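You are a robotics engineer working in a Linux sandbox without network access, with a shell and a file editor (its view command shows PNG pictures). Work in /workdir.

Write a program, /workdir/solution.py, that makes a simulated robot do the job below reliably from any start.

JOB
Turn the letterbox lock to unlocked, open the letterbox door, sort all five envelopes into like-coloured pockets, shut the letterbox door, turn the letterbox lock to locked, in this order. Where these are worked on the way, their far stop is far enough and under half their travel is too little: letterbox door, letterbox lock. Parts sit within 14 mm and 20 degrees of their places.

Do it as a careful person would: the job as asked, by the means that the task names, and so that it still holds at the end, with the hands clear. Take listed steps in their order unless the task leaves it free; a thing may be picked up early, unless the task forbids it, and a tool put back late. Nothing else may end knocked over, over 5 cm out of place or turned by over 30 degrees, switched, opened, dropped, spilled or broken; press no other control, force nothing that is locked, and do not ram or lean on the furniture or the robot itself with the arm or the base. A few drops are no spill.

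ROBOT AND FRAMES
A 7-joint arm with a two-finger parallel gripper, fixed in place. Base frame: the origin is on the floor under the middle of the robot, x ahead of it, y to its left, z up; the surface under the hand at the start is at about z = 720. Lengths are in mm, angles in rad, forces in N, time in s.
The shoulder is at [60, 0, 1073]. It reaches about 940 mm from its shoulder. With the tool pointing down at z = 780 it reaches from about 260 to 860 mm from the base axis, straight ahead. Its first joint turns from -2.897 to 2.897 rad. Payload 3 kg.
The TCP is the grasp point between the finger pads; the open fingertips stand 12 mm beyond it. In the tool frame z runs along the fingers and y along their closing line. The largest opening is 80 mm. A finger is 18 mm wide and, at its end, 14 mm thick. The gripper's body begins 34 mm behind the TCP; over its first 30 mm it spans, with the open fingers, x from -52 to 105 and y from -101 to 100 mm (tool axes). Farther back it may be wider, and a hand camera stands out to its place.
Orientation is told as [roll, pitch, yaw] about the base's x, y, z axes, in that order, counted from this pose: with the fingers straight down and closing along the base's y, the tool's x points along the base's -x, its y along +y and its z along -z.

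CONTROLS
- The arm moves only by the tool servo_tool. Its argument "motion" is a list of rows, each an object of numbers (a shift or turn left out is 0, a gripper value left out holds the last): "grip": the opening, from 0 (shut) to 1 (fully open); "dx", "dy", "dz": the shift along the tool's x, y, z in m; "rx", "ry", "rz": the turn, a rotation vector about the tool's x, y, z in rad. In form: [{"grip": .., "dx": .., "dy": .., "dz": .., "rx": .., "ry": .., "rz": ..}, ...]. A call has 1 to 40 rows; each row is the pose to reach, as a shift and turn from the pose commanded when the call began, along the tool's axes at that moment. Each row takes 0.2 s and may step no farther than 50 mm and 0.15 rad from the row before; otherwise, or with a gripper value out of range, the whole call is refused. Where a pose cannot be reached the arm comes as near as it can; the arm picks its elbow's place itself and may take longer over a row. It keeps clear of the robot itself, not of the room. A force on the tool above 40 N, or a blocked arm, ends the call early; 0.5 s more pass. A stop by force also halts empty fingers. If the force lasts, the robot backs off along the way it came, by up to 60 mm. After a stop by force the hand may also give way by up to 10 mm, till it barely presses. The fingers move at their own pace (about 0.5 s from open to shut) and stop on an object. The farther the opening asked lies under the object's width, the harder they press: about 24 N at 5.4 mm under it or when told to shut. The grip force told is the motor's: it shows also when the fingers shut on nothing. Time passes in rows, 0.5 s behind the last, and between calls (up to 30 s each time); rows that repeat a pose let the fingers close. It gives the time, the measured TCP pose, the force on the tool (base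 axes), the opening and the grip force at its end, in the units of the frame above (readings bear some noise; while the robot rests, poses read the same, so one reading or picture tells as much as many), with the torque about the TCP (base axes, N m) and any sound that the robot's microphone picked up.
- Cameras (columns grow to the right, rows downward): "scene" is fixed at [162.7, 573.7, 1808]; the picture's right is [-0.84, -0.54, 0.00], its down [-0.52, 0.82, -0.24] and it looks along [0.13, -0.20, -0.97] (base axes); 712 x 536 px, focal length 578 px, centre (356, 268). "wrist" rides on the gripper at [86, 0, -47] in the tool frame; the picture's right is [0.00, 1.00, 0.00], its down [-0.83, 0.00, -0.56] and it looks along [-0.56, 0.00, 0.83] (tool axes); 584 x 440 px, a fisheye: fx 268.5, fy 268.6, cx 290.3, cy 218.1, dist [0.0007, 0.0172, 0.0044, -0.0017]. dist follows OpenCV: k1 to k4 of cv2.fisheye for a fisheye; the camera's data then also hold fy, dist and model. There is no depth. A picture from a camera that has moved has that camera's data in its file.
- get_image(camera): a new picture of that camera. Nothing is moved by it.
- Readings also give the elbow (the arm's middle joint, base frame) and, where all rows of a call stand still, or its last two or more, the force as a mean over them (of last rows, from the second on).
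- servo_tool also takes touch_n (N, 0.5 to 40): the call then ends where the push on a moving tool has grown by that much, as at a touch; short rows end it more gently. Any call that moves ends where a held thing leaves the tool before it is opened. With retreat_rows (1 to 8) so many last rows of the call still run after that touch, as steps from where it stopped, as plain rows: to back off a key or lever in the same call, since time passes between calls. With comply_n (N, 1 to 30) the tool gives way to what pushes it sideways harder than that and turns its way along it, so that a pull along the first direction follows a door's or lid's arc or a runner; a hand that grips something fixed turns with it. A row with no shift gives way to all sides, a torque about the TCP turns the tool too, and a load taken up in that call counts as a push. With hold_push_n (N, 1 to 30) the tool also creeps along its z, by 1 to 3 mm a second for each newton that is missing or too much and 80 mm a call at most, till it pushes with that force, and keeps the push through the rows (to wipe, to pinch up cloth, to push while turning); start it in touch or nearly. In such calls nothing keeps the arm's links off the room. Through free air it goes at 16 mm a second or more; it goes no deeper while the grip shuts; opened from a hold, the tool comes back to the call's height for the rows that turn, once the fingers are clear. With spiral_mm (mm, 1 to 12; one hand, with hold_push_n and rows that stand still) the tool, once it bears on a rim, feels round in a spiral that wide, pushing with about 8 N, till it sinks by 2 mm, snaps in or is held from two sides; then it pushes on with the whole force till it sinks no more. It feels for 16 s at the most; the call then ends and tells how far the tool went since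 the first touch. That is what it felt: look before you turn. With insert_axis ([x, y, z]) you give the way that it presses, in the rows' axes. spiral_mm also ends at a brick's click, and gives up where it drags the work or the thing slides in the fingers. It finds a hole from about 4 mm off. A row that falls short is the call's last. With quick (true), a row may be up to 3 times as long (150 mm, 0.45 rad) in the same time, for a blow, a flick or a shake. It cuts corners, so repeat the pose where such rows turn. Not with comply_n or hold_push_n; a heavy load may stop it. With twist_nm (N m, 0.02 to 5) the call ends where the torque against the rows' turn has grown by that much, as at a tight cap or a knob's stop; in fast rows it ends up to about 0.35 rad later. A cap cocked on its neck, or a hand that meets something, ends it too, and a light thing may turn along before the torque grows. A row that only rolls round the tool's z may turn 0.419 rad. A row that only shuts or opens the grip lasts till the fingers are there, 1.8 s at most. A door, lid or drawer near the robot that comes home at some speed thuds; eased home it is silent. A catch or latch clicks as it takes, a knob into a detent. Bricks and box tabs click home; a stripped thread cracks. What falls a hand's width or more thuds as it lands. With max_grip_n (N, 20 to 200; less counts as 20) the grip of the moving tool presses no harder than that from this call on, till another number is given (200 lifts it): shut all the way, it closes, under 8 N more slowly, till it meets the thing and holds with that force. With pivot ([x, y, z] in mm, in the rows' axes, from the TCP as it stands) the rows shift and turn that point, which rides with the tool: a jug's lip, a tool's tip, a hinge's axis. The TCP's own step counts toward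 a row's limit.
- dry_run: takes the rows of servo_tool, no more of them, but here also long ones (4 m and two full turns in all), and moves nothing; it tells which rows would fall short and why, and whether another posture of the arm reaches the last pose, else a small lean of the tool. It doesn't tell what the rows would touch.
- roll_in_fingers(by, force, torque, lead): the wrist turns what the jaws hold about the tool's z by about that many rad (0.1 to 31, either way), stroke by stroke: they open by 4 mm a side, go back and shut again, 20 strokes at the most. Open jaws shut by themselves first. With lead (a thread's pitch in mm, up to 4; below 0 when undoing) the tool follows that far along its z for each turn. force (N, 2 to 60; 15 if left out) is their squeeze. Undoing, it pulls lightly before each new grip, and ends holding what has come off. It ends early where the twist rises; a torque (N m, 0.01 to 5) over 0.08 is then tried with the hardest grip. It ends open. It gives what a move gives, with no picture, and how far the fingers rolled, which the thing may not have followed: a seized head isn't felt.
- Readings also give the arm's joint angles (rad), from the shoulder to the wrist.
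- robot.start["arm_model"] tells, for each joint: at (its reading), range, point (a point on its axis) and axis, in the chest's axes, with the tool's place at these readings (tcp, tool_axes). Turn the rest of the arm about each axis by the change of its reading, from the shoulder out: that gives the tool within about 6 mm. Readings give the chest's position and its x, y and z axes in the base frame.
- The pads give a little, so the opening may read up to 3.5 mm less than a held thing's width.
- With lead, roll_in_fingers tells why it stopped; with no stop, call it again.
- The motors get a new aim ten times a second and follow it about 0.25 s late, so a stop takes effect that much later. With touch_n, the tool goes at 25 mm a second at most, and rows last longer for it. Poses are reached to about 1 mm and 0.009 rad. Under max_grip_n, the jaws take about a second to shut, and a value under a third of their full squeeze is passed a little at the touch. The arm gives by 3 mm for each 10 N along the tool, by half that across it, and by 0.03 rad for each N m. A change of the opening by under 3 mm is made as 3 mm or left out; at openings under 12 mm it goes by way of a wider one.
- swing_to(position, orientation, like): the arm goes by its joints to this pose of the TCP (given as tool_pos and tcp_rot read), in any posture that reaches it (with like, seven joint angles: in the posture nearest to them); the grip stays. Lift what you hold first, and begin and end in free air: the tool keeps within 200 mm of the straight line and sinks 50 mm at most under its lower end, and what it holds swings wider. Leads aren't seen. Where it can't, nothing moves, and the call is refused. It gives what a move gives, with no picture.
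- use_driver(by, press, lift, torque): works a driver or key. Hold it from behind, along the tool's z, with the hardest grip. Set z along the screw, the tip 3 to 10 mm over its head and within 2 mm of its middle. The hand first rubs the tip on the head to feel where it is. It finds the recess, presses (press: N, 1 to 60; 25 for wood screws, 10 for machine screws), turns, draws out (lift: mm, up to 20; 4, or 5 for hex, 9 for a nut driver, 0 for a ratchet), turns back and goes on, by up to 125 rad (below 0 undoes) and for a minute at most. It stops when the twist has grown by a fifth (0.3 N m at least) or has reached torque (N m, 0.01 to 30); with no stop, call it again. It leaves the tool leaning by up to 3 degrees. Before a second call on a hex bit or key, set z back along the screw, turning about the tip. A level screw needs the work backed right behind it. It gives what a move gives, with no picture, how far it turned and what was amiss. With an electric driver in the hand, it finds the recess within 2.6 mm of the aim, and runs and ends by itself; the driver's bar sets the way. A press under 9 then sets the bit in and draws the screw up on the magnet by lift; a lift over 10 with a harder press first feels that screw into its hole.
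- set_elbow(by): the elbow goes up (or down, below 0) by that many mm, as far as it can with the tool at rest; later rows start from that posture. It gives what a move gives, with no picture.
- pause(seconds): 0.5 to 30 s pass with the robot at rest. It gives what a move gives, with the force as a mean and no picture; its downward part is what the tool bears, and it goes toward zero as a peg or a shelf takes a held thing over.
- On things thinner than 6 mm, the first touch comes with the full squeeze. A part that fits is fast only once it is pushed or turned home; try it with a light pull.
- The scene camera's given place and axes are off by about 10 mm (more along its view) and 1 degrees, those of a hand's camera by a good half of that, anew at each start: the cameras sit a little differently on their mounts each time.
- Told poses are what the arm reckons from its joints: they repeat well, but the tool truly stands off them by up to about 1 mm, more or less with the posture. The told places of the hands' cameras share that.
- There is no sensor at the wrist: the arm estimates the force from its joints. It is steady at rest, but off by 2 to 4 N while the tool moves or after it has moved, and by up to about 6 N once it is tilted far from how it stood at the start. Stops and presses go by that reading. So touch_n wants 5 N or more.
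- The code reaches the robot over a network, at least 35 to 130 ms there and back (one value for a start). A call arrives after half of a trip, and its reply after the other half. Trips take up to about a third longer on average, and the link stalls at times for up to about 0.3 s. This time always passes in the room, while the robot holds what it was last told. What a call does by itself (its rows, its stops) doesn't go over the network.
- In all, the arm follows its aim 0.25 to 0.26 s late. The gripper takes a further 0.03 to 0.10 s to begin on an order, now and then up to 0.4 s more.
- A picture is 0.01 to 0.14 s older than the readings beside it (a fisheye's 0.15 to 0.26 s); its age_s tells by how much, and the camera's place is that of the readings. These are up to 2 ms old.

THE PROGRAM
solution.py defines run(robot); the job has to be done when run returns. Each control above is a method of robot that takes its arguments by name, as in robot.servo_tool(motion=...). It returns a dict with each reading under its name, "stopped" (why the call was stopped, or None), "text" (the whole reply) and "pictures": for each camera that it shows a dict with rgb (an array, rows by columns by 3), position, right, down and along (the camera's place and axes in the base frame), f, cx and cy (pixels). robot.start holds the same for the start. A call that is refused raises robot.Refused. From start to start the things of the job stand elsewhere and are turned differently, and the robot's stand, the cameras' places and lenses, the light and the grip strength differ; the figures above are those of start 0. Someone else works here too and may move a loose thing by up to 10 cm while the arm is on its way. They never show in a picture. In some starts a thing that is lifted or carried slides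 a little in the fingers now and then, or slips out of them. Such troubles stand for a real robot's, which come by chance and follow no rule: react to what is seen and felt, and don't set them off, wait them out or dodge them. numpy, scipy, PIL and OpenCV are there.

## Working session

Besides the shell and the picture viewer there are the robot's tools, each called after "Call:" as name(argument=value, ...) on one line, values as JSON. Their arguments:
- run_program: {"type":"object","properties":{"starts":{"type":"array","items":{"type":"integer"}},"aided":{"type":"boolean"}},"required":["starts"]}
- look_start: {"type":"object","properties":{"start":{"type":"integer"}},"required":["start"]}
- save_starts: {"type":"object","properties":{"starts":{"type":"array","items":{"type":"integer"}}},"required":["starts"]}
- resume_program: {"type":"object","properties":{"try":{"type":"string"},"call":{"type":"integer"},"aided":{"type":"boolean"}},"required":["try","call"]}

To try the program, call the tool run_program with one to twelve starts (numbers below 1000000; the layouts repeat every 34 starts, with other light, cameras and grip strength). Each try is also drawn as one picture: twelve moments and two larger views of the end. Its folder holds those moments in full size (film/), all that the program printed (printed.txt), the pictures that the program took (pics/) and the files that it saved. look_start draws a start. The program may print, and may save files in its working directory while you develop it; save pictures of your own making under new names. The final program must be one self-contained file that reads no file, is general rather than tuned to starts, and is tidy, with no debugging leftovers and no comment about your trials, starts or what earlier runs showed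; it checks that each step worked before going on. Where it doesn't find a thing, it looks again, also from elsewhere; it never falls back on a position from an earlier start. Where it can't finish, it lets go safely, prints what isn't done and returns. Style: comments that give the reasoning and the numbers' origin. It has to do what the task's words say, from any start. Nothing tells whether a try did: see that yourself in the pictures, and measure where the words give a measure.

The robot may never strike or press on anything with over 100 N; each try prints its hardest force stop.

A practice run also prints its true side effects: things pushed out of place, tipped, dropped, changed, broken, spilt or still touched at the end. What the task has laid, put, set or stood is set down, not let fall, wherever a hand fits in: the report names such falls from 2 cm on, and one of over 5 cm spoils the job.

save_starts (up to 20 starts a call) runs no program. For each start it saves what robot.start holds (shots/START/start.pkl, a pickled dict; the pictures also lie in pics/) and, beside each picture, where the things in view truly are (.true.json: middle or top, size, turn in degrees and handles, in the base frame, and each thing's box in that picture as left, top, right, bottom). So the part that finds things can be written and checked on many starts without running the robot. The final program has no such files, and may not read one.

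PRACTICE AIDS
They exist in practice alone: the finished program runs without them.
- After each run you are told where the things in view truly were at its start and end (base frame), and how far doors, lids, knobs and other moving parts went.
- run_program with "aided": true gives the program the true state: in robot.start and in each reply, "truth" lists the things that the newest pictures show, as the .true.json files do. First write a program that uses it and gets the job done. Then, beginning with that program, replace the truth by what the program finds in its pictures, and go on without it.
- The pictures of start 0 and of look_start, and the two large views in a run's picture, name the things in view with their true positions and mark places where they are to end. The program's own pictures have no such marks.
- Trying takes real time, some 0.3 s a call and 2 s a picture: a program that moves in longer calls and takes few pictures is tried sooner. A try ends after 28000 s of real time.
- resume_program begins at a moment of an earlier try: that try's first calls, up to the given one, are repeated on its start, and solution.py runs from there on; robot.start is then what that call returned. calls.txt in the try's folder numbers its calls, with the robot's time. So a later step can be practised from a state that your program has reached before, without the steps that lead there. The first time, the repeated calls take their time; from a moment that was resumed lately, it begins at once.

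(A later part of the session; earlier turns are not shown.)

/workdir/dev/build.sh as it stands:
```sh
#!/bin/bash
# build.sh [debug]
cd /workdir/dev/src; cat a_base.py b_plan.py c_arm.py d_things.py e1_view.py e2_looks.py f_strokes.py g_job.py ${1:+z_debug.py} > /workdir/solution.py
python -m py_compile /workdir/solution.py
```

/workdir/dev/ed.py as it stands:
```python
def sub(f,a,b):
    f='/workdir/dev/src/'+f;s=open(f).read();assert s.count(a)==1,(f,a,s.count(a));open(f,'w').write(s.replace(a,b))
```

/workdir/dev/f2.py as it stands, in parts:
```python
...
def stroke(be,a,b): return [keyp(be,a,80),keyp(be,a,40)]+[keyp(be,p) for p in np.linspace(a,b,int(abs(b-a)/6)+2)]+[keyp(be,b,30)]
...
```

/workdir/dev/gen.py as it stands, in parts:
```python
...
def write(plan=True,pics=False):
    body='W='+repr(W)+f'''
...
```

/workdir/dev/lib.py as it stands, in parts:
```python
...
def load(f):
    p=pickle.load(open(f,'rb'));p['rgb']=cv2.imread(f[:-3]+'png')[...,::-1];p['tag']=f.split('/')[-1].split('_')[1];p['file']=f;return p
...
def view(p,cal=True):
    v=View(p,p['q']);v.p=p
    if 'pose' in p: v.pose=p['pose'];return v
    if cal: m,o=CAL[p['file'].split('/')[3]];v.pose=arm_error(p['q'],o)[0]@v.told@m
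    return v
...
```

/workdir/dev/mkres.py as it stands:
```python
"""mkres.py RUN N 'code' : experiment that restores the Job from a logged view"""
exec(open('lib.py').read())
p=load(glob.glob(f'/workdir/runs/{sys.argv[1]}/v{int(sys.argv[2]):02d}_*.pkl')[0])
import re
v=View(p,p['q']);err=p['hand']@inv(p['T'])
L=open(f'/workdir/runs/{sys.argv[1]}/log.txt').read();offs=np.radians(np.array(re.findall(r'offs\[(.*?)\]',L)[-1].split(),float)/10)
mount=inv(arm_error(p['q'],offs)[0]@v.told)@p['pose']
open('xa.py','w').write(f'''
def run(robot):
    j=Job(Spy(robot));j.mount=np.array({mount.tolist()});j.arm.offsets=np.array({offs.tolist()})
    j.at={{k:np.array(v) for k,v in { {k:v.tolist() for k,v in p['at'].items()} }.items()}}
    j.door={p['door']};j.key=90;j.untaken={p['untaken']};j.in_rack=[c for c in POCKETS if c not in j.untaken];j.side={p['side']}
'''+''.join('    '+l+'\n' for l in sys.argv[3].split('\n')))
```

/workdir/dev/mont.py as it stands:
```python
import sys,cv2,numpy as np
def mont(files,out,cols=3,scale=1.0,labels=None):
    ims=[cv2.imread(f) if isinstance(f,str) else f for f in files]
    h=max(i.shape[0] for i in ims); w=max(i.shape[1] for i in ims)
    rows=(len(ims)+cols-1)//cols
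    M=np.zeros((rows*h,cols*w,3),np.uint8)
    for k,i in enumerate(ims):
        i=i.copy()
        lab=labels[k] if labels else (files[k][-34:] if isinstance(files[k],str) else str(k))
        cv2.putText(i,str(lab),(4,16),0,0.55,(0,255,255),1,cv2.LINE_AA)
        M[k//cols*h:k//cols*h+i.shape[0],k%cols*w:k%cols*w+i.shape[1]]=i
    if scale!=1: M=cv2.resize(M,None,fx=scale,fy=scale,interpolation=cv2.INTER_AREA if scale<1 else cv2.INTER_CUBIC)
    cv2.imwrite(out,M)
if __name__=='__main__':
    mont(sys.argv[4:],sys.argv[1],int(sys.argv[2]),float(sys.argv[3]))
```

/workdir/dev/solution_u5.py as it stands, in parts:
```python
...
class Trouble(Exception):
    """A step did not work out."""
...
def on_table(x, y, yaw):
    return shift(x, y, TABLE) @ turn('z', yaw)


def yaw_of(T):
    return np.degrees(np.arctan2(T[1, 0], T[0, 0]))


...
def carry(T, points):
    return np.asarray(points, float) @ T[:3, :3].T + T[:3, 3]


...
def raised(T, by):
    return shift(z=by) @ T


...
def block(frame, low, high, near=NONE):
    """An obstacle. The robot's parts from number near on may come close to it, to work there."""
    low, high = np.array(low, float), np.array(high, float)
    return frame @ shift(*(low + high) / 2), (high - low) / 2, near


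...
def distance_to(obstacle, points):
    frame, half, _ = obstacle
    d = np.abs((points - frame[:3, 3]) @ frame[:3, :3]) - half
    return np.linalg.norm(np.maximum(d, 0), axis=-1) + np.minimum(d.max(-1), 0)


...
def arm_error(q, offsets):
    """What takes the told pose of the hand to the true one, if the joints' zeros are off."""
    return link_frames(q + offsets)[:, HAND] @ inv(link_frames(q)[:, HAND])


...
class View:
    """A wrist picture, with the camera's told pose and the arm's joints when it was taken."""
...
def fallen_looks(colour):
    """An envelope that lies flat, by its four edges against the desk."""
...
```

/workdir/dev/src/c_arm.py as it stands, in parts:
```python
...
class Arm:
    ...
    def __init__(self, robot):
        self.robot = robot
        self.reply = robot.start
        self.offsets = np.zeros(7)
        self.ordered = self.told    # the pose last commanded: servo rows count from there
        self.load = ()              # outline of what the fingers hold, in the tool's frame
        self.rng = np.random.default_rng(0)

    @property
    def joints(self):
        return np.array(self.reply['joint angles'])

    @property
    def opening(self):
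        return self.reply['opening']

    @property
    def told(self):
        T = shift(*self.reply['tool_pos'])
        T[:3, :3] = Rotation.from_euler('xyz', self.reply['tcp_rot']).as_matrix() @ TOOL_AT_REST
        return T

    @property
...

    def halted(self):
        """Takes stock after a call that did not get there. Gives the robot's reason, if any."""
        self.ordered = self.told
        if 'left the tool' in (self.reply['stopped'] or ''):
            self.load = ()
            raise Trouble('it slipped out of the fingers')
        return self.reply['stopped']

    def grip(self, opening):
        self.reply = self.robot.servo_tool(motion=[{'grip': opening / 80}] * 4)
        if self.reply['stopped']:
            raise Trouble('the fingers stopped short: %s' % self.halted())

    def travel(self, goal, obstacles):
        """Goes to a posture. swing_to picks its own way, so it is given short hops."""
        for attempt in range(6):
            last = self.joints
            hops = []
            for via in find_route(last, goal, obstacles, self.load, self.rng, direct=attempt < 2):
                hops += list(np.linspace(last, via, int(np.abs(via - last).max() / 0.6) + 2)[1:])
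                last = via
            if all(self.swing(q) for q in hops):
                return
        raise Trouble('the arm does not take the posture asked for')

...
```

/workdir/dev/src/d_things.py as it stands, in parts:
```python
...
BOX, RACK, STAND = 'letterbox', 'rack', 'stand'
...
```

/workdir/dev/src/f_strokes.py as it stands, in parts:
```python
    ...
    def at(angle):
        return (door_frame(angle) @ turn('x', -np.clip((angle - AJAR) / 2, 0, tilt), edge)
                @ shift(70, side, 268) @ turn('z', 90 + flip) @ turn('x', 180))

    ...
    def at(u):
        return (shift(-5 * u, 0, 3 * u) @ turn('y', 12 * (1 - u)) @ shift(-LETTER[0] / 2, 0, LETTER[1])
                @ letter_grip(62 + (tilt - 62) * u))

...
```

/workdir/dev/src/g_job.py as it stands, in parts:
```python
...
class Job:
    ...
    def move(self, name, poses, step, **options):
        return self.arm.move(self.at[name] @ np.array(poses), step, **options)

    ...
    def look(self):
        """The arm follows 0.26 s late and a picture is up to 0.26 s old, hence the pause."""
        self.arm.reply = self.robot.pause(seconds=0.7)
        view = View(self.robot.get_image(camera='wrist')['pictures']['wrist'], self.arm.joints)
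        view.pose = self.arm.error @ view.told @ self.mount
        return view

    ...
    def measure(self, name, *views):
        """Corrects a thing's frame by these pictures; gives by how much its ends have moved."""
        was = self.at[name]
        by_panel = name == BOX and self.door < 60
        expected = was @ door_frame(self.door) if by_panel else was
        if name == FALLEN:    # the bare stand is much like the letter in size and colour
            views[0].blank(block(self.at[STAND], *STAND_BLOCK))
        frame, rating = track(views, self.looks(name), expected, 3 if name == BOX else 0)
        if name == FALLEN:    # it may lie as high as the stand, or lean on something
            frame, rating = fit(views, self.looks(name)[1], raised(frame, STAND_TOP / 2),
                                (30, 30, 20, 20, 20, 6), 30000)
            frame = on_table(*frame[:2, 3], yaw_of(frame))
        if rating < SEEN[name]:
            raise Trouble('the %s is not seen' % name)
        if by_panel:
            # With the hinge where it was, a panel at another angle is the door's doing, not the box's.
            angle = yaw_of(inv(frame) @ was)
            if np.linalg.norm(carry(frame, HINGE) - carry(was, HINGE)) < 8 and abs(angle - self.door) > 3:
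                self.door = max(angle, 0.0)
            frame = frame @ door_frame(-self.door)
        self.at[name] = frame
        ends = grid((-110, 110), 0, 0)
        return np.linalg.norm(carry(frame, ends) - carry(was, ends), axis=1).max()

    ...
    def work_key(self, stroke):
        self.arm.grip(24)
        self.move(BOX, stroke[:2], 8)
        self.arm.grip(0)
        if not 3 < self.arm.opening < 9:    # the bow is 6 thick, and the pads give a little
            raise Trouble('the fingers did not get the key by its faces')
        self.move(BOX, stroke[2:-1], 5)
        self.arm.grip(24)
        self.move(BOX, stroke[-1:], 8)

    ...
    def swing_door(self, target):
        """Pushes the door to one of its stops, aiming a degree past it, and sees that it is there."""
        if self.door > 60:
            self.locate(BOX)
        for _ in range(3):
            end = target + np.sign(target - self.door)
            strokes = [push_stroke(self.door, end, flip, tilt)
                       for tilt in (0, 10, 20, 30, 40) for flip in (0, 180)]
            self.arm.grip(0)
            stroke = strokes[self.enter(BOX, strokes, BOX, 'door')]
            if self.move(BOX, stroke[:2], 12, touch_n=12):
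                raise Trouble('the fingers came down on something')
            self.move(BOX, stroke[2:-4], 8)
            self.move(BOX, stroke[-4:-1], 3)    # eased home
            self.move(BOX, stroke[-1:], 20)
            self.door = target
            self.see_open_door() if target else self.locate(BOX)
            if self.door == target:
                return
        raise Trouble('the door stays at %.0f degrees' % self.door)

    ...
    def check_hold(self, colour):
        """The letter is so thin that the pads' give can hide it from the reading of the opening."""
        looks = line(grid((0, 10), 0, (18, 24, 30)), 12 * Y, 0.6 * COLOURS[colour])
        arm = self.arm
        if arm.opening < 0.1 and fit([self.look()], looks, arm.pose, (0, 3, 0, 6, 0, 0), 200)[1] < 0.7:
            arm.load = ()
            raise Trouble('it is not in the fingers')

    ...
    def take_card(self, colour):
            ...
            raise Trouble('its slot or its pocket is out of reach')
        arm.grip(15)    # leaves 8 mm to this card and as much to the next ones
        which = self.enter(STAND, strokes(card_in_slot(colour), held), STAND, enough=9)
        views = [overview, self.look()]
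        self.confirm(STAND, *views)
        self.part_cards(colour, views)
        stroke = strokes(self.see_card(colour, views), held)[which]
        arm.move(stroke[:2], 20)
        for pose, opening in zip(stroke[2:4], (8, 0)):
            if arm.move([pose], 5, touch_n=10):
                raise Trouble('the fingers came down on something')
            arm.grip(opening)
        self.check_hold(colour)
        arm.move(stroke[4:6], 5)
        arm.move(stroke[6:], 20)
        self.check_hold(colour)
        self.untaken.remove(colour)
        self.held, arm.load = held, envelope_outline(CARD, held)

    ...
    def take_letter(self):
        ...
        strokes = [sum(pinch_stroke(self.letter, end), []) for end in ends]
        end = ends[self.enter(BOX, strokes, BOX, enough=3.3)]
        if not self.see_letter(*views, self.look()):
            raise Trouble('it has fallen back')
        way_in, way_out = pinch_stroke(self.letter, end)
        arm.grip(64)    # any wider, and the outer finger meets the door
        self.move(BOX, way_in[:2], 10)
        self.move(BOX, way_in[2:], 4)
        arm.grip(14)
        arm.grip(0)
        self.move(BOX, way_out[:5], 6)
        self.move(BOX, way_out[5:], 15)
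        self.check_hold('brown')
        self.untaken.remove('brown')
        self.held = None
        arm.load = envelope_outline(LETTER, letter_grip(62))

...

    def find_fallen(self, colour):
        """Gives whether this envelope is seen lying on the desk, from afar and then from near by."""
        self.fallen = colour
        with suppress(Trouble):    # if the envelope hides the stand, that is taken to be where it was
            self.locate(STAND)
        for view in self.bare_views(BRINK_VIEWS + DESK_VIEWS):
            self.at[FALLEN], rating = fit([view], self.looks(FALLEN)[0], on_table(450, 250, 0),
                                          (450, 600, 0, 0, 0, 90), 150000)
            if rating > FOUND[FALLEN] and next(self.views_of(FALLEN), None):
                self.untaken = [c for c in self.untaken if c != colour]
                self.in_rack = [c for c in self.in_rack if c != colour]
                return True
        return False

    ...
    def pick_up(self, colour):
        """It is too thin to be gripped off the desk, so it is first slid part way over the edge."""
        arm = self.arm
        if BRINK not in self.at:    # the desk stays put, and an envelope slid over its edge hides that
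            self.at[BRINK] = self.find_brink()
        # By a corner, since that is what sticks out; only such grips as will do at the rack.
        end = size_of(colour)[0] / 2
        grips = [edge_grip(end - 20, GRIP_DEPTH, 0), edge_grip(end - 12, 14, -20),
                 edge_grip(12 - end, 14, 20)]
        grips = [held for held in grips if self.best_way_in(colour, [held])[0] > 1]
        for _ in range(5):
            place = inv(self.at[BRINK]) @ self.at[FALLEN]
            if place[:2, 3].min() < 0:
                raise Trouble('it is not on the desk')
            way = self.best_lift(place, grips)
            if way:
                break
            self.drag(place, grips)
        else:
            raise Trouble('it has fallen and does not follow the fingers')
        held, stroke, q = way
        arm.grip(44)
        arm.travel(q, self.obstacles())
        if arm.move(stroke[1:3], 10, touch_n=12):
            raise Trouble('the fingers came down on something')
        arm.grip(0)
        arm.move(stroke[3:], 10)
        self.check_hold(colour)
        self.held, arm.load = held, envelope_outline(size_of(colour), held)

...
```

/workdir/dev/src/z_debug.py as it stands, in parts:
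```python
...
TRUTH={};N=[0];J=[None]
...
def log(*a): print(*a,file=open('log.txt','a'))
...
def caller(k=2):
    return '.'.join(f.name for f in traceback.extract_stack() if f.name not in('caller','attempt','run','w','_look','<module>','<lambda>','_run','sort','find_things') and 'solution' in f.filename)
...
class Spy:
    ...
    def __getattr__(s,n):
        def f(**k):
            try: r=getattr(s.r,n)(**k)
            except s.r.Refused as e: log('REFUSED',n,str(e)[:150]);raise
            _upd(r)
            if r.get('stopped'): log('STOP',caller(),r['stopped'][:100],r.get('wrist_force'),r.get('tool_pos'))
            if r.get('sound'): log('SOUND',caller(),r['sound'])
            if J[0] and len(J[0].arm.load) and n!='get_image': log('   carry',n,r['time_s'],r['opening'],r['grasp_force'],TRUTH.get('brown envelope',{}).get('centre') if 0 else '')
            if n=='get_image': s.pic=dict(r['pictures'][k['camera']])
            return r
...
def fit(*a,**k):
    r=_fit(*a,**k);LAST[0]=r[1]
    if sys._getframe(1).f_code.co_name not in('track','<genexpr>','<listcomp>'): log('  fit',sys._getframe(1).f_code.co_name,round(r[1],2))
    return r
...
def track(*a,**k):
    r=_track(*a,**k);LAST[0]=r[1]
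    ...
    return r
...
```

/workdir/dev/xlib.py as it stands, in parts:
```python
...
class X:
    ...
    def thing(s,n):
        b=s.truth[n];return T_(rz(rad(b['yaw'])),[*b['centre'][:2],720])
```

```bash
cd /workdir/dev
cat > /tmp/fix.py <<'EOF'
from ed import sub
sub('c_arm.py', """    @property
    def told(self):""", """    @property
    def pressing(self):
        \"\"\"Fingers that are properly shut press with about 24 N, stalled ones with under 2.\"\"\"
        return self.reply['grasp_force'] > 10

    @property
    def told(self):""")
sub('c_arm.py', """    def travel(self, goal, obstacles):""", """    def squeeze(self):
        \"\"\"Shuts the fingers on a thing. If they stall on it, only a run from wider apart helps.\"\"\"
        for _ in range(3):
            self.grip(0)
            if self.pressing:
                return
            self.grip(self.opening + 5)
        raise Trouble('the fingers do not press')

    def travel(self, goal, obstacles):""")
sub('g_job.py', """        self.arm.grip(0)
        if not 3 < self.arm.opening < 9:""", """        self.arm.squeeze()
        if not 3 < self.arm.opening < 9:""")
sub('g_job.py', """        for pose, opening in zip(stroke[2:4], (8, 0)):
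            if arm.move([pose], 5, touch_n=10):
                raise Trouble('the fingers came down on something')
            arm.grip(opening)
""", """        arm.approach(stroke[2:3], 5, 10)
        arm.grip(8)
        arm.approach(stroke[3:4], 5, 10)
        arm.squeeze()
""")
sub('g_job.py', """        arm.grip(14)
        arm.grip(0)
""", """        arm.grip(14)
        arm.squeeze()
""")
sub('g_job.py', """        if arm.move(stroke[1:3], 10, touch_n=12):
            raise Trouble('the fingers came down on something')
        arm.grip(0)
""", """        arm.approach(stroke[1:3], 10, 12)
        arm.squeeze()
""")
sub('g_job.py', """            if self.move(BOX, stroke[:2], 12, touch_n=12):
                raise Trouble('the fingers came down on something')
""", """            self.arm.approach(self.at[BOX] @ np.array(stroke[:2]), 12, 12)
""")
sub('c_arm.py', """    def halted(self):""", """    def approach(self, poses, step, touch_n):
        \"\"\"A move that should meet nothing.\"\"\"
        if self.move(poses, step, touch_n=touch_n):
            raise Trouble('the fingers came down on something')

    def halted(self):""")
sub('g_job.py', """        if arm.opening < 0.1 and fit([self.look()], looks, arm.pose, (0, 3, 0, 6, 0, 0), 200)[1] < 0.7:
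""", """        felt = arm.pressing and arm.opening >= 0.1
        if not felt and fit([self.look()], looks, arm.pose, (0, 3, 0, 6, 0, 0), 200)[1] < 0.7:
""")
EOF
PYTHONPATH=. python /tmp/fix.py; ./build.sh; grep -n "def fallen_looks" -A22 src/e2_looks.py; grep -n "^COLOURS" -B2 -A8 src/e2_looks.py; grep -n "def line" -A14 src/e2_looks.py;  grep -n "def edge\b\|def edges\|def edge(" -A12 src/e2_looks.py; ls ../runs/083_start152/*.pkl | sed -n 40,48p; grep -h "^   carry" ../runs/083_start152/log.txt | wc -l
```

```text
146:def fallen_looks(colour):
147-    """An envelope that lies flat, by its four edges against the desk."""
148-    half = np.array(size_of(colour)) / 2
149-
150-    def edges(gaps):
151-        long = edge(grid(np.linspace(-90, 90, 5), half[1], 1), -Y, 0.8 * COLOURS[colour], gaps)
152-        short = edge(grid(half[0], (-35, 0, 35), 1), -X, 0.8 * COLOURS[colour], gaps)
153-        return np.vstack([moved(looks, turn('z', a)) for looks in (long, short) for a in (0, 180)])
154-
155-    return edges((14,)), edges((1.5, 5))
156-
157-
158-def brink_looks():
159-    """The desk's top is lighter than the robot's foot beyond its edge, and bluer than the floor."""
160-    front, left = grid(np.arange(15, 800, 35), 0, 0), grid(0, np.arange(15, 120, 20), 0)
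161-    return np.vstack([edge(spots, inward, contrast, gaps) for contrast in (0.3 * LIGHT, -0.25 * YELLOW)
162-                      for spots, inward, gaps in ((front, Y, (3, 12, 30)), (left, X, (4, 20, 60, 130)))])
4-
5-# Tones against the grey of the desk and the letterbox, as measured in the wrist camera's pictures.
6:COLOURS = dict(zip(POCKETS, np.array([(0, 0.2, 0.43), (0, 0.67, 0.42), (0, 0.2, -0.25), (0, 0.41, 0.76),
7-                                      (0, -0.45, -0.2)])))
8-WOOD = np.array([0, 0.28, 0.5])
9-
10-
11-def edge(points, inward, contrast, gaps):
12-    """Probes across an edge. Narrow gaps make a fit exact; wide ones lead to it from afar."""
13-    return np.vstack([probes(points + gap * inward, points - gap * inward, contrast) for gap in gaps])
14-
16:def line(points, across, contrast):
17-    """Probes for a thin line that differs from what lies on either side of it."""
18-    return np.vstack([probes(points, points + side * across, contrast) for side in (-1, 1)])
19-
20-
21-def moved(looks, T):
22-    return np.c_[carry(T, looks[:, :3]), carry(T, looks[:, 3:6]), looks[:, 6:]]
23-
24-
25-# A thing's looks come in pairs: coarse ones to find it by, and fine ones to measure it by.
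26-
27-def door_front_looks():
28-    """The painted panel. Coarse: its patches of colour against blank spots (x, z, x, z, contrast).
29-    Fine: the strokes of its lettering, its dots and the gap round the door."""
30-    patches = [(x, 177, 0.6 * x, 201, c) for x in (-48, -15, 13, 44)                    # lettering
11:def edge(points, inward, contrast, gaps):
12-    """Probes across an edge. Narrow gaps make a fit exact; wide ones lead to it from afar."""
13-    return np.vstack([probes(points + gap * inward, points - gap * inward, contrast) for gap in gaps])
14-
15-
16-def line(points, across, contrast):
17-    """Probes for a thin line that differs from what lies on either side of it."""
18-    return np.vstack([probes(points, points + side * across, contrast) for side in (-1, 1)])
19-
20-
21-def moved(looks, T):
22-    return np.c_[carry(T, looks[:, :3]), carry(T, looks[:, 3:6]), looks[:, 6:]]
23-
--
150:    def edges(gaps):
151-        long = edge(grid(np.linspace(-90, 90, 5), half[1], 1), -Y, 0.8 * COLOURS[colour], gaps)
152-        short = edge(grid(half[0], (-35, 0, 35), 1), -X, 0.8 * COLOURS[colour], gaps)
153-        return np.vstack([moved(looks, turn('z', a)) for looks in (long, short) for a in (0, 180)])
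154-
155-    return edges((14,)), edges((1.5, 5))
156-
157-
158-def brink_looks():
159-    """The desk's top is lighter than the robot's foot beyond its edge, and bluer than the floor."""
160-    front, left = grid(np.arange(15, 800, 35), 0, 0), grid(0, np.arange(15, 120, 20), 0)
161-    return np.vstack([edge(spots, inward, contrast, gaps) for contrast in (0.3 * LIGHT, -0.25 * YELLOW)
162-                      for spots, inward, gaps in ((front, Y, (3, 12, 30)), (left, X, (4, 20, 60, 130)))])
../runs/083_start152/v39_deliver-takeletter_wrist.pkl
../runs/083_start152/v40_deliver-steepengrip_wrist.pkl
../runs/083_start152/v41_deliver-place_wrist.pkl
../runs/083_start152/v42_deliver-inpocket-viewsof_wrist.pkl
../runs/083_start152/v43_deliver-inpocket-viewsof_wrist.pkl
../runs/083_start152/v44_deliver-inpocket-viewsof_wrist.pkl
../runs/083_start152/v45_findfallen-locate-viewsof_wrist.pkl
../runs/083_start152/v46_findfallen-bareviews-deskviews_wrist.pkl
../runs/083_start152/v47_findfallen-viewsof_wrist.pkl
60
```

```bash
cd /workdir/dev; cat lib.py | head -30; cat > ff1.py <<'EOF'
exec(open('lib.py').read())
import json,re
p=load(glob.glob('/workdir/runs/083_start152/v45_*.pkl')[0])
v=View(p,p['q']);L=open('/workdir/runs/083_start152/log.txt').read();offs=np.radians(np.array(re.findall(r'offs\[(.*?)\]',L)[-1].split(),float)/10)
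mount=inv(arm_error(p['q'],offs)[0]@v.told)@p['pose']
stand=p['at'][STAND];true=on_table(435,255,19)
for n in (439,444,449,454,458,462,467,473,477,483):
    f=f'/workdir/runs/081_start152/pics/{n}_wrist'
    d=json.load(open(f+'.json'));d['rgb']=cv2.imread(f+'.png')[...,::-1]
    out=[]
    for blank in (1,0):
        v=View(d,None);v.pose=v.told@mount
        if blank: v.blank(block(stand,*STAND_BLOCK))
        far,r0=fit([v],fallen_looks('brown')[0],on_table(450,250,0),(450,600,0,0,0,90),150000)
        fr,r=track([v],fallen_looks('brown'),true)
        fr,r2=fit([v],fallen_looks('brown')[1],raised(fr,18),(30,30,20,20,20,6),30000)
        D=inv(true)@fr
        out.append(f'far {r0:.2f} {(inv(true)@far)[:2,3]} near {r:.2f} {r2:.2f} err {D[:3,3]} {yaw_of(D):.0f}')
    print(n,*out,sep=' | ')
EOF
python ff1.py
```

```text
import sys,glob,pickle,time,os
for f in 'a_base b_plan c_arm d_things e1_view e2_looks f_strokes g_job'.split(): exec(open(f'/workdir/dev/src/{f}.py').read())
from mont import mont
np.set_printoptions(precision=1,suppress=True,linewidth=200)
def load(f):
    p=pickle.load(open(f,'rb'));p['rgb']=cv2.imread(f[:-3]+'png')[...,::-1];p['tag']=f.split('/')[-1].split('_')[1];p['file']=f;return p
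def pics(run,tag='*',cam='wrist'): return [load(f) for f in sorted(glob.glob(f'/workdir/runs/{run}/v*_{tag}_{cam}.pkl'))]
def true(p,name):
    b=p['truth'][name];return on_table(*b['centre'][:2],b['yaw'])
RUNS=sorted({f.split('/')[3] for f in glob.glob('/workdir/runs/0*/v0[89]_door6_wrist.pkl')})
def save(name,ims,cols,scale=1):
    h=max(i.shape[0] for i in ims);w=max(i.shape[1] for i in ims);ims=[np.pad(np.clip(i,0,255).astype(np.uint8) if i.ndim==3 else np.clip(i,0,255).astype(np.uint8)[...,None].repeat(3,2),((0,h-i.shape[0]+2),(0,w-i.shape[1]+2),(0,0))) for i in ims]
    ims+=[0*ims[0]]*(-len(ims)%cols);o=np.vstack([np.hstack(ims[i:i+cols]) for i in range(0,len(ims),cols)])
    cv2.imwrite('/workdir/dev/'+name,cv2.resize(o[...,::-1],None,fx=scale,fy=scale,interpolation=cv2.INTER_AREA if scale<1 else cv2.INTER_CUBIC))
def ticks(im,xs,ys,step=10,gain=1):
    im=np.clip(im*gain,0,255).astype(np.uint8).copy();o=im.copy()
    for vals,ax in((xs,0),(ys,1)):
        for u in range(int(np.ceil(min(vals)/step))*step,int(max(vals))+1,step):
            c=int(round((u-vals[0])/(vals[1]-vals[0])));cv2.line(o,*(((c,0),(c,9999)) if ax==0 else((0,c),(9999,c))),(255,255,0) if u%(5*step)==0 else(0,255,255),1)
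            if u%(2*step)==0:
                for I in(im,o): cv2.putText(I,str(u),(c-8,im.shape[0]-3) if ax==0 else(0,c+4),0,.35,(255,0,0),1)
    return cv2.addWeighted(im,.78,o,.22,0)
CAL=pickle.load(open('/workdir/dev/cal.pkl','rb')) if os.path.exists('/workdir/dev/cal.pkl') else {}
def view(p,cal=True):
    v=View(p,p['q']);v.p=p
    if 'pose' in p: v.pose=p['pose'];return v
    if cal: m,o=CAL[p['file'].split('/')[3]];v.pose=arm_error(p['q'],o)[0]@v.told@m
    return v
def px(v,T,pts): return v.project(carry(inv(v.pose)@T,pts))
439 | far 0.78 [339.2 113.8] near 0.32 0.58 err [-0.5 -0.5 35.9] -0 | far 0.78 [339.3 114. ] near 0.34 0.63 err [-4.1 -3.5 36.8] -1
444 | far 0.60 [ 2.7 -0.3] near 0.35 0.57 err [-6.5 -1.5 38. ] 2 | far 0.72 [-33.8 -37.6] near 0.36 0.59 err [-6.8 -4.  38. ] 1
449 | far 0.55 [-369.   149.4] near 0.32 0.61 err [-0.4 -2.  38. ] 0 | far 0.68 [-36.2 -33.2] near 0.35 0.67 err [-0.   0.4 36.8] -0
454 | far 0.76 [365.5 146.4] near 0.33 0.58 err [ 0.4 -1.  36. ] -0 | far 0.76 [365.5 146.5] near 0.35 0.61 err [ 1.2 -3.7 38. ] 1
458 | far 0.57 [-11.1   7.5] near 0.33 0.60 err [-0.7 -1.2 34.6] 1 | far 0.70 [-32.1 -23.3] near 0.35 0.68 err [-1.5 -2.  37.8] -1
462 | far 0.60 [ 2.  11.9] near 0.35 0.55 err [-0.  -2.3 37.2] 0 | far 0.73 [-35.2 -19.1] near 0.40 0.52 err [ 4.2 11.9 38. ] -8
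467 | far 0.53 [-373.   158.5] near 0.33 0.61 err [-0.1 -1.8 38. ] 0 | far 0.69 [-36.  -33.9] near 0.36 0.67 err [-0.1  0.3 38. ] -0
473 | far 0.78 [363.6 267.7] near 0.33 0.58 err [ 0.8 -0.5 35.3] -0 | far 0.78 [364.3 267.6] near 0.36 0.62 err [ 1.  -1.7 34.8] -0
477 | far 0.57 [-10.9   6.9] near 0.33 0.60 err [-0.8 -2.9 36.5] -0 | far 0.69 [-32.8 -22.5] near 0.35 0.67 err [-0.5 -2.4 38. ] -1
483 | far 0.60 [ 17.9 -11. ] near 0.34 0.55 err [ 0.5  1.1 35.4] 0 | far 0.71 [-19.7 -36.9] near 0.35 0.54 err [ 5.8  6.8 23.2] -4
```

```bash
cd /workdir/dev; cat > /tmp/fix.py <<'EOF'
from ed import sub
sub('g_job.py', """        if name == FALLEN:    # the bare stand is much like the letter in size and colour
            views[0].blank(block(self.at[STAND], *STAND_BLOCK))
        frame, rating = track(views, self.looks(name), expected, 3 if name == BOX else 0)
        if name == FALLEN:    # it may lie as high as the stand, or lean on something
            frame, rating = fit(views, self.looks(name)[1], raised(frame, STAND_TOP / 2),
                                (30, 30, 20, 20, 20, 6), 30000)
            frame = on_table(*frame[:2, 3], yaw_of(frame))
""", """        if name == FALLEN:
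            frame, rating = self.track_fallen(*views)
        else:
            frame, rating = track(views, self.looks(name), expected, 3 if name == BOX else 0)
""")
sub('g_job.py', """    def find_fallen(self, colour):""", """    def track_fallen(self, view):
        \"\"\"Its place and the rating of that. It may lie as high as the stand, or lean on something.\"\"\"
        looks, stand = self.looks(FALLEN), block(self.at[STAND], *STAND_BLOCK)
        view.blank(stand)    # the bare stand is much like the letter in size and colour
        frame = raised(track([view], looks, self.at[FALLEN])[0], STAND_TOP / 2)
        frame, rating = fit([view], looks[1], frame, (30, 30, 20, 20, 20, 6), 30000)
        frame = on_table(*frame[:2, 3], yaw_of(frame))
        # The part of its outline that is rubbed out with the stand counts less against it.
        hidden = (distance_to(stand, carry(frame, looks[1][:, :3]) + 5 * Z) < 0).mean()
        return frame, rating / (1 - 0.6 * hidden)

    def find_fallen(self, colour):""")
EOF
PYTHONPATH=. python /tmp/fix.py; cat xh.py | head -20; python mkres.py 083_start152 44 "print(j.attempt(j.sort,'brown'))"; cat xa.py | cut -c1-160; ./xb.sh xa.py
```

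```text
# ---- experiment harness (appended after z_debug)
def setup(robot,door=0,untaken=(),in_rack=('red','purple','brown')):
    r=Spy(robot);j=Job(r);r.get_image(camera='scene')
    for n,k in((BOX,'letterbox'),(RACK,'sorting rack'),(STAND,'letter stand')):
        if k in TRUTH: j.at[n]=on_table(*TRUTH[k]['centre'][:2],TRUTH[k]['yaw'])
    j.door=door;j.untaken=list(untaken);j.in_rack=list(in_rack);j.side=-1
    return j
NP=[0]
def snap(j,tag,*names):
    p=j.robot.get_image(camera='wrist')['pictures']['wrist'];cv2.imwrite(f'x{NP[0]:02d}.png',p['rgb'][...,::-1]);NP[0]+=1
    print(tag,[(TRUTH[n]['centre'],TRUTH[n].get('yaw'),TRUTH[n].get('tilt')) for n in names],'op',j.arm.opening,'F',j.arm.reply.get('wrist_force'))
def goto(j,path,*worked):
    m,i,q=j.arm.choose(path,j.obstacles(*worked),9);print('merit',round(m,1),i);j.arm.travel(q,j.obstacles());return path[i]
def rows(j,poses,grips=None,**o):
    arm=j.arm;R=[]
    for i,T in enumerate(poses):
        D=inv(arm.ordered)@T;r=dict(zip(('dx','dy','dz','rx','ry','rz'),map(float,[*D[:3,3]/1000,*Rotation.from_matrix(D[:3,:3]).as_rotvec()])))
        if grips is not None: r['grip']=float(grips[i])/80
        R.append(r)
    arm.reply=j.robot.servo_tool(motion=R,**o)

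def run(robot):
    j=Job(Spy(robot));j.mount=np.array([[0.9999566539852432, -0.000769919869909304, 0.009278649337360017, -2.6563187838719386], [0.0007709738793761282, 0.999999
    j.at={k:np.array(v) for k,v in {'letterbox': [[0.7835383460121161, 0.6213434318704893, 0.0, 443.29371426708207], [-0.6213434318704893, 0.7835383460121161, 0
    j.door=112.0;j.key=90;j.untaken=[];j.in_rack=[c for c in POCKETS if c not in j.untaken];j.side=1
    print(j.attempt(j.sort,'brown'))
```

Call:
resume_program(try="081_start152", call=384, aided=true)

```text
start 152: the program ran to its end; ended at 897 s after 125 calls; force stops 0; side effects: none; picture: runs/086_start152/film.png
truly, at the start (base frame, mm): letterbox door middle [414.0, 618.0, 858.0], turned to 0.0 degrees (shut 0.0, open 112.0); sorting rack middle [637.0, 447.0, 776.0], turned 107.0 degrees; red envelope middle [441.0, 254.0, 781.0], turned -55.0 degrees; purple envelope middle [388.0, 217.0, 781.0], turned -55.0 degrees; orange envelope middle [467.0, 272.0, 781.0], turned -55.0 degrees; teal envelope middle [415.0, 235.0, 781.0], turned -55.0 degrees; black key middle [455.0, 574.0, 863.0], turned 52.0 degrees; letterbox middle [442.0, 653.0, 866.0], turned -38.0 degrees
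truly, at the end (base frame, mm): letterbox lock middle [226.0, 589.0, 855.0], turned to 89.3 degrees (shut 0.0, open 90.0); letterbox door middle [273.0, 625.0, 858.0], turned to 112.0 degrees (shut 0.0, open 112.0); sorting rack middle [637.0, 447.0, 776.0], turned 107.0 degrees; brown envelope middle [694.0, 465.0, 791.0], turned 107.0 degrees; red envelope middle [653.0, 451.0, 796.0], turned -73.0 degrees; purple envelope middle [623.0, 440.0, 806.0], turned 107.0 degrees; orange envelope middle [593.0, 429.0, 816.0], turned 107.0 degrees; teal envelope middle [563.0, 419.0, 826.0], turned 107.0 degrees; letterbox middle [442.0, 652.0, 866.0], turned -37.0 degrees; rubber stamp middle [707.0, 191.0, 759.0], turned -57.0 degrees; letter stand middle [424.0, 242.0, 738.0], turned -54.0 degrees
truly, parts that move: letterbox door turns from 0 (shut) to 112 (open) degrees: 0 at the start, 0 to 112 on the way, 112 at the end; letterbox lock turns from 0 (shut) to 90 (open) degrees: 89.3 at the start, 89.3 to 89.3 on the way, 89.3 at the end
None
```

```bash
cd /workdir/dev; python - <<'EOF'
s=open('src/z_debug.py').read()
s=s.replace("""            if J[0] and len(J[0].arm.load) and n!='get_image': log('   carry',n,r['time_s'],r['opening'],r['grasp_force'],TRUTH.get('brown envelope',{}).get('centre') if 0 else '')
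""","""            if n=='servo_tool' and 'grip' in k['motion'][0] and 'squeeze' in caller(): log('   squeeze',caller(),k['motion'][0]['grip']*80,r['time_s'],r['opening'],r['grasp_force'])
            if J[0] and len(J[0].arm.load) and n!='get_image' and r['grasp_force']<18: log('   SLACK',n,r['time_s'],r['opening'],r['grasp_force'])
""")
open('src/z_debug.py','w').write(s)
EOF
./build.sh debug
```

```text
(no output)
```

Call:
run_program(starts=[152,149,125], aided=true)

```text
start 152: the program ran to its end; ended at 757 s after 434 calls; force stops 0; side effects: none; picture: runs/087_start152/film.png
truly, at the start (base frame, mm): letterbox door middle [414.0, 618.0, 858.0], turned to 0.0 degrees (shut 0.0, open 112.0); sorting rack middle [637.0, 447.0, 776.0], turned 107.0 degrees; red envelope middle [441.0, 254.0, 781.0], turned -55.0 degrees; purple envelope middle [388.0, 217.0, 781.0], turned -55.0 degrees; orange envelope middle [467.0, 272.0, 781.0], turned -55.0 degrees; teal envelope middle [415.0, 235.0, 781.0], turned -55.0 degrees; black key middle [455.0, 574.0, 863.0], turned 52.0 degrees; letterbox middle [442.0, 653.0, 866.0], turned -38.0 degrees
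truly, at the end (base frame, mm): letterbox lock middle [476.0, 584.0, 863.0], turned to 0.9 degrees (shut 0.0, open 90.0); letterbox door middle [418.0, 618.0, 858.0], turned to 0.1 degrees (shut 0.0, open 112.0); sorting rack middle [637.0, 447.0, 776.0], turned 107.0 degrees; brown envelope middle [694.0, 463.0, 791.0], turned 107.0 degrees; red envelope middle [654.0, 449.0, 796.0], turned -73.0 degrees; purple envelope middle [624.0, 438.0, 806.0], turned 107.0 degrees; orange envelope middle [593.0, 429.0, 816.0], turned 107.0 degrees; teal envelope middle [563.0, 420.0, 827.0], turned 106.0 degrees; black key middle [460.0, 576.0, 863.0], turned 53.0 degrees; letterbox middle [444.0, 654.0, 866.0], turned -36.0 degrees; letter stand middle [425.0, 243.0, 738.0], turned -55.0 degrees
truly, parts that move: letterbox door turns from 0 (shut) to 112 (open) degrees: 0 at the start, 0 to 112 on the way, 0.1 at the end; letterbox lock turns from 0 (shut) to 90 (open) degrees: 0 at the start, 0 to 89.4 on the way, 0.9 at the end

start 149: the program ran to its end; ended at 764 s after 442 calls; force stops 0; side effects: none; picture: runs/087_start149/film.png
truly, at the start (base frame, mm): letterbox lock middle [433.0, 491.0, 863.0], turned to 0.0 degrees (shut 0.0, open 90.0); letterbox door middle [390.0, 543.0, 858.0], turned to 0.0 degrees (shut 0.0, open 112.0); sorting rack middle [707.0, 393.0, 776.0], turned 100.0 degrees; brown envelope middle [437.0, 565.0, 832.0], turned -146.0 degrees; red envelope middle [499.0, 219.0, 781.0], turned -55.0 degrees; purple envelope middle [446.0, 182.0, 781.0], turned -55.0 degrees; orange envelope middle [525.0, 237.0, 781.0], turned -55.0 degrees; teal envelope middle [473.0, 201.0, 781.0], turned -55.0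 degrees; black key middle [415.0, 489.0, 863.0], turned 34.0 degrees; letter stand middle [483.0, 208.0, 738.0], turned -55.0 degrees; letterbox middle [427.0, 567.0, 866.0], turned -56.0 degrees
truly, at the end (base frame, mm): letterbox lock middle [437.0, 488.0, 863.0], turned to 0.0 degrees (shut 0.0, open 90.0); letterbox door middle [393.0, 539.0, 858.0], turned to 0.0 degrees (shut 0.0, open 112.0); sorting rack middle [707.0, 393.0, 776.0], turned 100.0 degrees; brown envelope middle [754.0, 403.0, 791.0], turned 100.0 degrees; red envelope middle [724.0, 394.0, 796.0], turned -80.0 degrees; purple envelope middle [693.0, 387.0, 806.0], turned 100.0 degrees; orange envelope middle [660.0, 387.0, 816.0], turned -80.0 degrees; teal envelope middle [629.0, 381.0, 826.0], turned -80.0 degrees; black key middle [419.0, 486.0, 863.0], turned 35.0 degrees; letterbox middle [430.0, 565.0, 866.0], turned -55.0 degrees; letter stand middle [484.0, 209.0, 738.0], turned -55.0 degrees
truly, parts that move: letterbox lock turns from 0 (shut) to 90 (open) degrees: 0 at the start, 0 to 90 on the way, 0 at the end; letterbox door turns from 0 (shut) to 112 (open) degrees: 0 at the start, 0 to 112 on the way, 0 at the end; letter scale tare button slides from 0 (shut) to 2 (open) mm: -0 at the start, -0 to -0 on the way, -0 at the end

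start 125: the program ran to its end; ended at 713 s after 407 calls; force stops 0; side effects: none; picture: runs/087_start125/film.png
truly, at the start (base frame, mm): letterbox lock middle [428.0, 635.0, 863.0], turned to 0.0 degrees (shut 0.0, open 90.0); letterbox door middle [376.0, 677.0, 858.0], turned to 0.0 degrees (shut 0.0, open 112.0); sorting rack middle [658.0, 499.0, 776.0], turned -162.0 degrees; brown envelope middle [418.0, 708.0, 832.0], turned -135.0 degrees; red envelope middle [409.0, 354.0, 781.0], turned -44.0 degrees; purple envelope middle [364.0, 309.0, 781.0], turned -44.0 degrees; orange envelope middle [431.0, 377.0, 781.0], turned -44.0 degrees; teal envelope middle [387.0, 332.0, 781.0], turned -44.0 degrees; letter stand middle [395.0, 341.0, 738.0], turned -44.0 degrees; black key middle [411.0, 629.0, 863.0], turned 45.0 degrees; letterbox middle [407.0, 709.0, 866.0], turned -45.0 degrees
truly, at the end (base frame, mm): letterbox lock middle [429.0, 638.0, 863.0], turned to 1.7 degrees (shut 0.0, open 90.0); letterbox door middle [377.0, 680.0, 858.0], turned to 0.2 degrees (shut 0.0, open 112.0); sorting rack middle [658.0, 499.0, 776.0], turned -162.0 degrees; brown envelope middle [640.0, 544.0, 791.0], turned 18.0 degrees; red envelope middle [648.0, 514.0, 796.0], turned -162.0 degrees; purple envelope middle [658.0, 484.0, 806.0], turned -162.0 degrees; orange envelope middle [675.0, 456.0, 816.0], turned -162.0 degrees; teal envelope middle [680.0, 424.0, 827.0], turned -162.0 degrees; black key middle [412.0, 632.0, 863.0], turned 44.0 degrees; letterbox middle [408.0, 712.0, 866.0], turned -45.0 degrees; letter stand middle [395.0, 340.0, 738.0], turned -44.0 degrees
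truly, parts that move: letterbox lock turns from 0 (shut) to 90 (open) degrees: 0 at the start, 0 to 88.1 on the way, 1.7 at the end; letterbox door turns from 0 (shut) to 112 (open) degrees: 0 at the start, 0 to 112 on the way, 0.2 at the end
```

```bash
cd /workdir/dev; ./build.sh; cd ..; for s in 152 149 125; do echo == $s; grep "squeeze\|SLACK\|STOP\|TROUBLE\|SOUND" runs/087_start$s/log.txt | cut -c1-150; done
```

```text
== 152
   squeeze set_lock.work_key.squeeze.grip.f 0.0 122.1 5.5 23.5
   squeeze open_door.work_key.squeeze.grip.f 0.0 169.0 5.1 23.9
   squeeze deliver.take_card.squeeze.grip.f 0.0 257.8 1.5 23.4
STOP deliver.place.move.f stopped in row 10: the force on the tool changed by as much as was asked; the commanded pose now lie [-0.7, -0.6, 2.0] [651.
   squeeze deliver.take_card.squeeze.grip.f 0.0 321.9 1.5 24.2
   squeeze deliver.take_card.squeeze.grip.f 0.0 381.6 1.5 23.7
   squeeze deliver.take_card.squeeze.grip.f 0.0 443.0 1.5 24.0
   squeeze deliver.take_letter.squeeze.grip.f 0.0 545.8 1.5 1.2
   squeeze deliver.take_letter.squeeze.grip.f 6.5 547.6 5.5 0.8
   squeeze deliver.take_letter.squeeze.grip.f 0.0 549.0 0.6 23.9
STOP deliver.place.move.f stopped in row 27: the force on the tool changed by as much as was asked; the commanded pose now lie [-1.0, -0.5, 2.0] [729.
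STOP deliver.place.move.f stopped in row 27: the force on the tool changed by as much as was asked; the commanded pose now lie [-0.5, -0.4, 1.8] [729.
   squeeze set_lock.work_key.squeeze.grip.f 0.0 726.5 5.1 24.1
== 149
   squeeze set_lock.work_key.squeeze.grip.f 0.0 140.1 5.6 44.5
   squeeze open_door.work_key.squeeze.grip.f 0.0 188.3 5.6 44.4
   squeeze deliver.take_card.squeeze.grip.f 0.0 281.4 1.7 44.2
   squeeze deliver.take_card.squeeze.grip.f 0.0 345.7 1.7 44.1
   squeeze deliver.take_card.squeeze.grip.f 0.0 408.9 1.7 43.6
   squeeze deliver.take_card.squeeze.grip.f 0.0 470.0 1.7 44.6
   squeeze deliver.take_letter.squeeze.grip.f 0.0 570.0 0.6 8.2
   squeeze deliver.take_letter.squeeze.grip.f 5.6 571.6 5.6 0.1
   squeeze deliver.take_letter.squeeze.grip.f 0.0 573.2 0.3 41.5
STOP deliver.place.move.f stopped in row 27: the force on the tool changed by as much as was asked; the commanded pose now lie [0.2, -0.1, 1.0] [765.7
STOP deliver.place.move.f stopped in row 27: the force on the tool changed by as much as was asked; the commanded pose now lie [-0.4, -0.4, 1.8] [766.
   squeeze set_lock.work_key.squeeze.grip.f 0.0 735.0 5.6 44.0
== 125
   squeeze set_lock.work_key.squeeze.grip.f 0.0 124.3 5.4 27.5
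   squeeze open_door.work_key.squeeze.grip.f 0.0 161.1 5.4 27.3
   squeeze deliver.take_card.squeeze.grip.f 0.0 257.7 1.7 27.1
   squeeze deliver.take_card.squeeze.grip.f 0.0 312.1 1.7 27.0
   squeeze deliver.take_card.squeeze.grip.f 0.0 367.7 1.7 27.2
   squeeze deliver.take_card.squeeze.grip.f 0.0 420.9 1.7 27.4
   squeeze deliver.take_letter.squeeze.grip.f 0.0 522.9 0.7 2.2
   squeeze deliver.take_letter.squeeze.grip.f 5.700000000000001 524.6 5.8 0.3
   squeeze deliver.take_letter.squeeze.grip.f 0.0 526.3 0.3 24.2
   squeeze set_lock.work_key.squeeze.grip.f 0.0 687.6 5.4 27.4
```

```bash
cd /workdir/dev; cat z2.py; for s in 152 149 125; do echo == $s; python z2.py 087_start$s 2>&1 | tail -4; grep -A14 "take_letter.squeeze" ../runs/087_start$s/log.txt | grep -v "^look" | cut -c1-260 | tail -14; done
```

```text
exec(open('lib.py').read())
for r in sorted(sum((glob.glob(f'/workdir/runs/{a}_*') for a in sys.argv[1:]),[])):
  o=r[-11:]
  for p in pics(r.split('/')[-1],'place'):
    best=min((np.linalg.norm(np.array(t['centre'])-p['hand'][:3,3]),n) for n,t in p['truth'].items() if n.endswith('envelope'))
    t=p['truth'][best[1]];c=(inv(p['hand'])@[*t['centre'],1])[:3];o+=f" |{best[1][:3]} {c[0]:.0f} {c[2]:.0f} h{t['foot_top_z'][1]-t['foot_top_z'][0]:.0f}"
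  print(o)
== 152
   squeeze deliver.take_letter.squeeze.grip.f 0.0 545.8 1.5 1.2
   squeeze deliver.take_letter.squeeze.grip.f 6.5 547.6 5.5 0.8
   squeeze deliver.take_letter.squeeze.grip.f 0.0 549.0 0.6 23.9
  way brown 3.3 (3, (0, -7, 0))
  measure stand q0.88 moved 1.7 err[-0.1 -1.4  0. ] 0.2 door 112.0
  way brown 3.3 (0, (0, -7, 0))
  enter deliver.place 0
  placetrack 0.31 [2.8 0.6]
STOP deliver.place.move.f stopped in row 27: the force on the tool changed by as much as was asked; the commanded pose now lie [-1.0, -0.5, 2.0] [729.3, 365.2, 887.8]
STOP deliver.place.move.f stopped in row 27: the force on the tool changed by as much as was asked; the commanded pose now lie [-0.5, -0.4, 1.8] [729.9, 360.1, 888.1]
  measure rack q0.54 moved 0.1 err[-0.1  2.   0. ] -0.6 door 112.0
  fit in_pocket 0.8
  measure letterbox q0.85 moved 3.7 err[-0.4 -2.6  0.5] -1.3 door 112.0
== 149
   squeeze deliver.take_letter.squeeze.grip.f 0.0 570.0 0.6 8.2
   squeeze deliver.take_letter.squeeze.grip.f 5.6 571.6 5.6 0.1
   squeeze deliver.take_letter.squeeze.grip.f 0.0 573.2 0.3 41.5
  way brown 3.0 (3, (0, 7, 0))
  measure stand q0.89 moved 1.8 err[0.1 0.  0. ] 0.4 door 112.0
  way brown 3.0 (0, (0, 7, 0))
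  enter deliver.place 0
  placetrack 0.49 [0.1 0.2]
STOP deliver.place.move.f stopped in row 27: the force on the tool changed by as much as was asked; the commanded pose now lie [0.2, -0.1, 1.0] [765.7, 296.7, 887.9]
STOP deliver.place.move.f stopped in row 27: the force on the tool changed by as much as was asked; the commanded pose now lie [-0.4, -0.4, 1.8] [766.8, 291.1, 888.1]
  measure rack q0.46 moved 5.6 err[-1.4 -2.8  0. ] 1.2 door 112.0
  fit in_pocket 0.63
  measure letterbox q0.72 moved 4.6 err[ 0.8  0.5 -0.7] -1.8 door 112.0
== 125
   squeeze deliver.take_letter.squeeze.grip.f 0.0 522.9 0.7 2.2
   squeeze deliver.take_letter.squeeze.grip.f 5.700000000000001 524.6 5.8 0.3
   squeeze deliver.take_letter.squeeze.grip.f 0.0 526.3 0.3 24.2
  way brown 3.1 (3, (180, 7, 0))
  measure stand q0.82 moved 2.4 err[-1.8  0.2  0. ] 0.1 door 112.0
  way brown 3.1 (0, (180, 7, 0))
  enter deliver.place 0
  placetrack 0.46 [1.8 0. ]
  measure rack q0.43 moved 3.1 err[ 1.  -2.2  0. ] 0.3 door 112.0
  fit in_pocket 0.55
  measure letterbox q0.81 moved 0.9 err[-0.1 -0.8  0.4] -0.4 door 112.0
  enter swing_door 0
```

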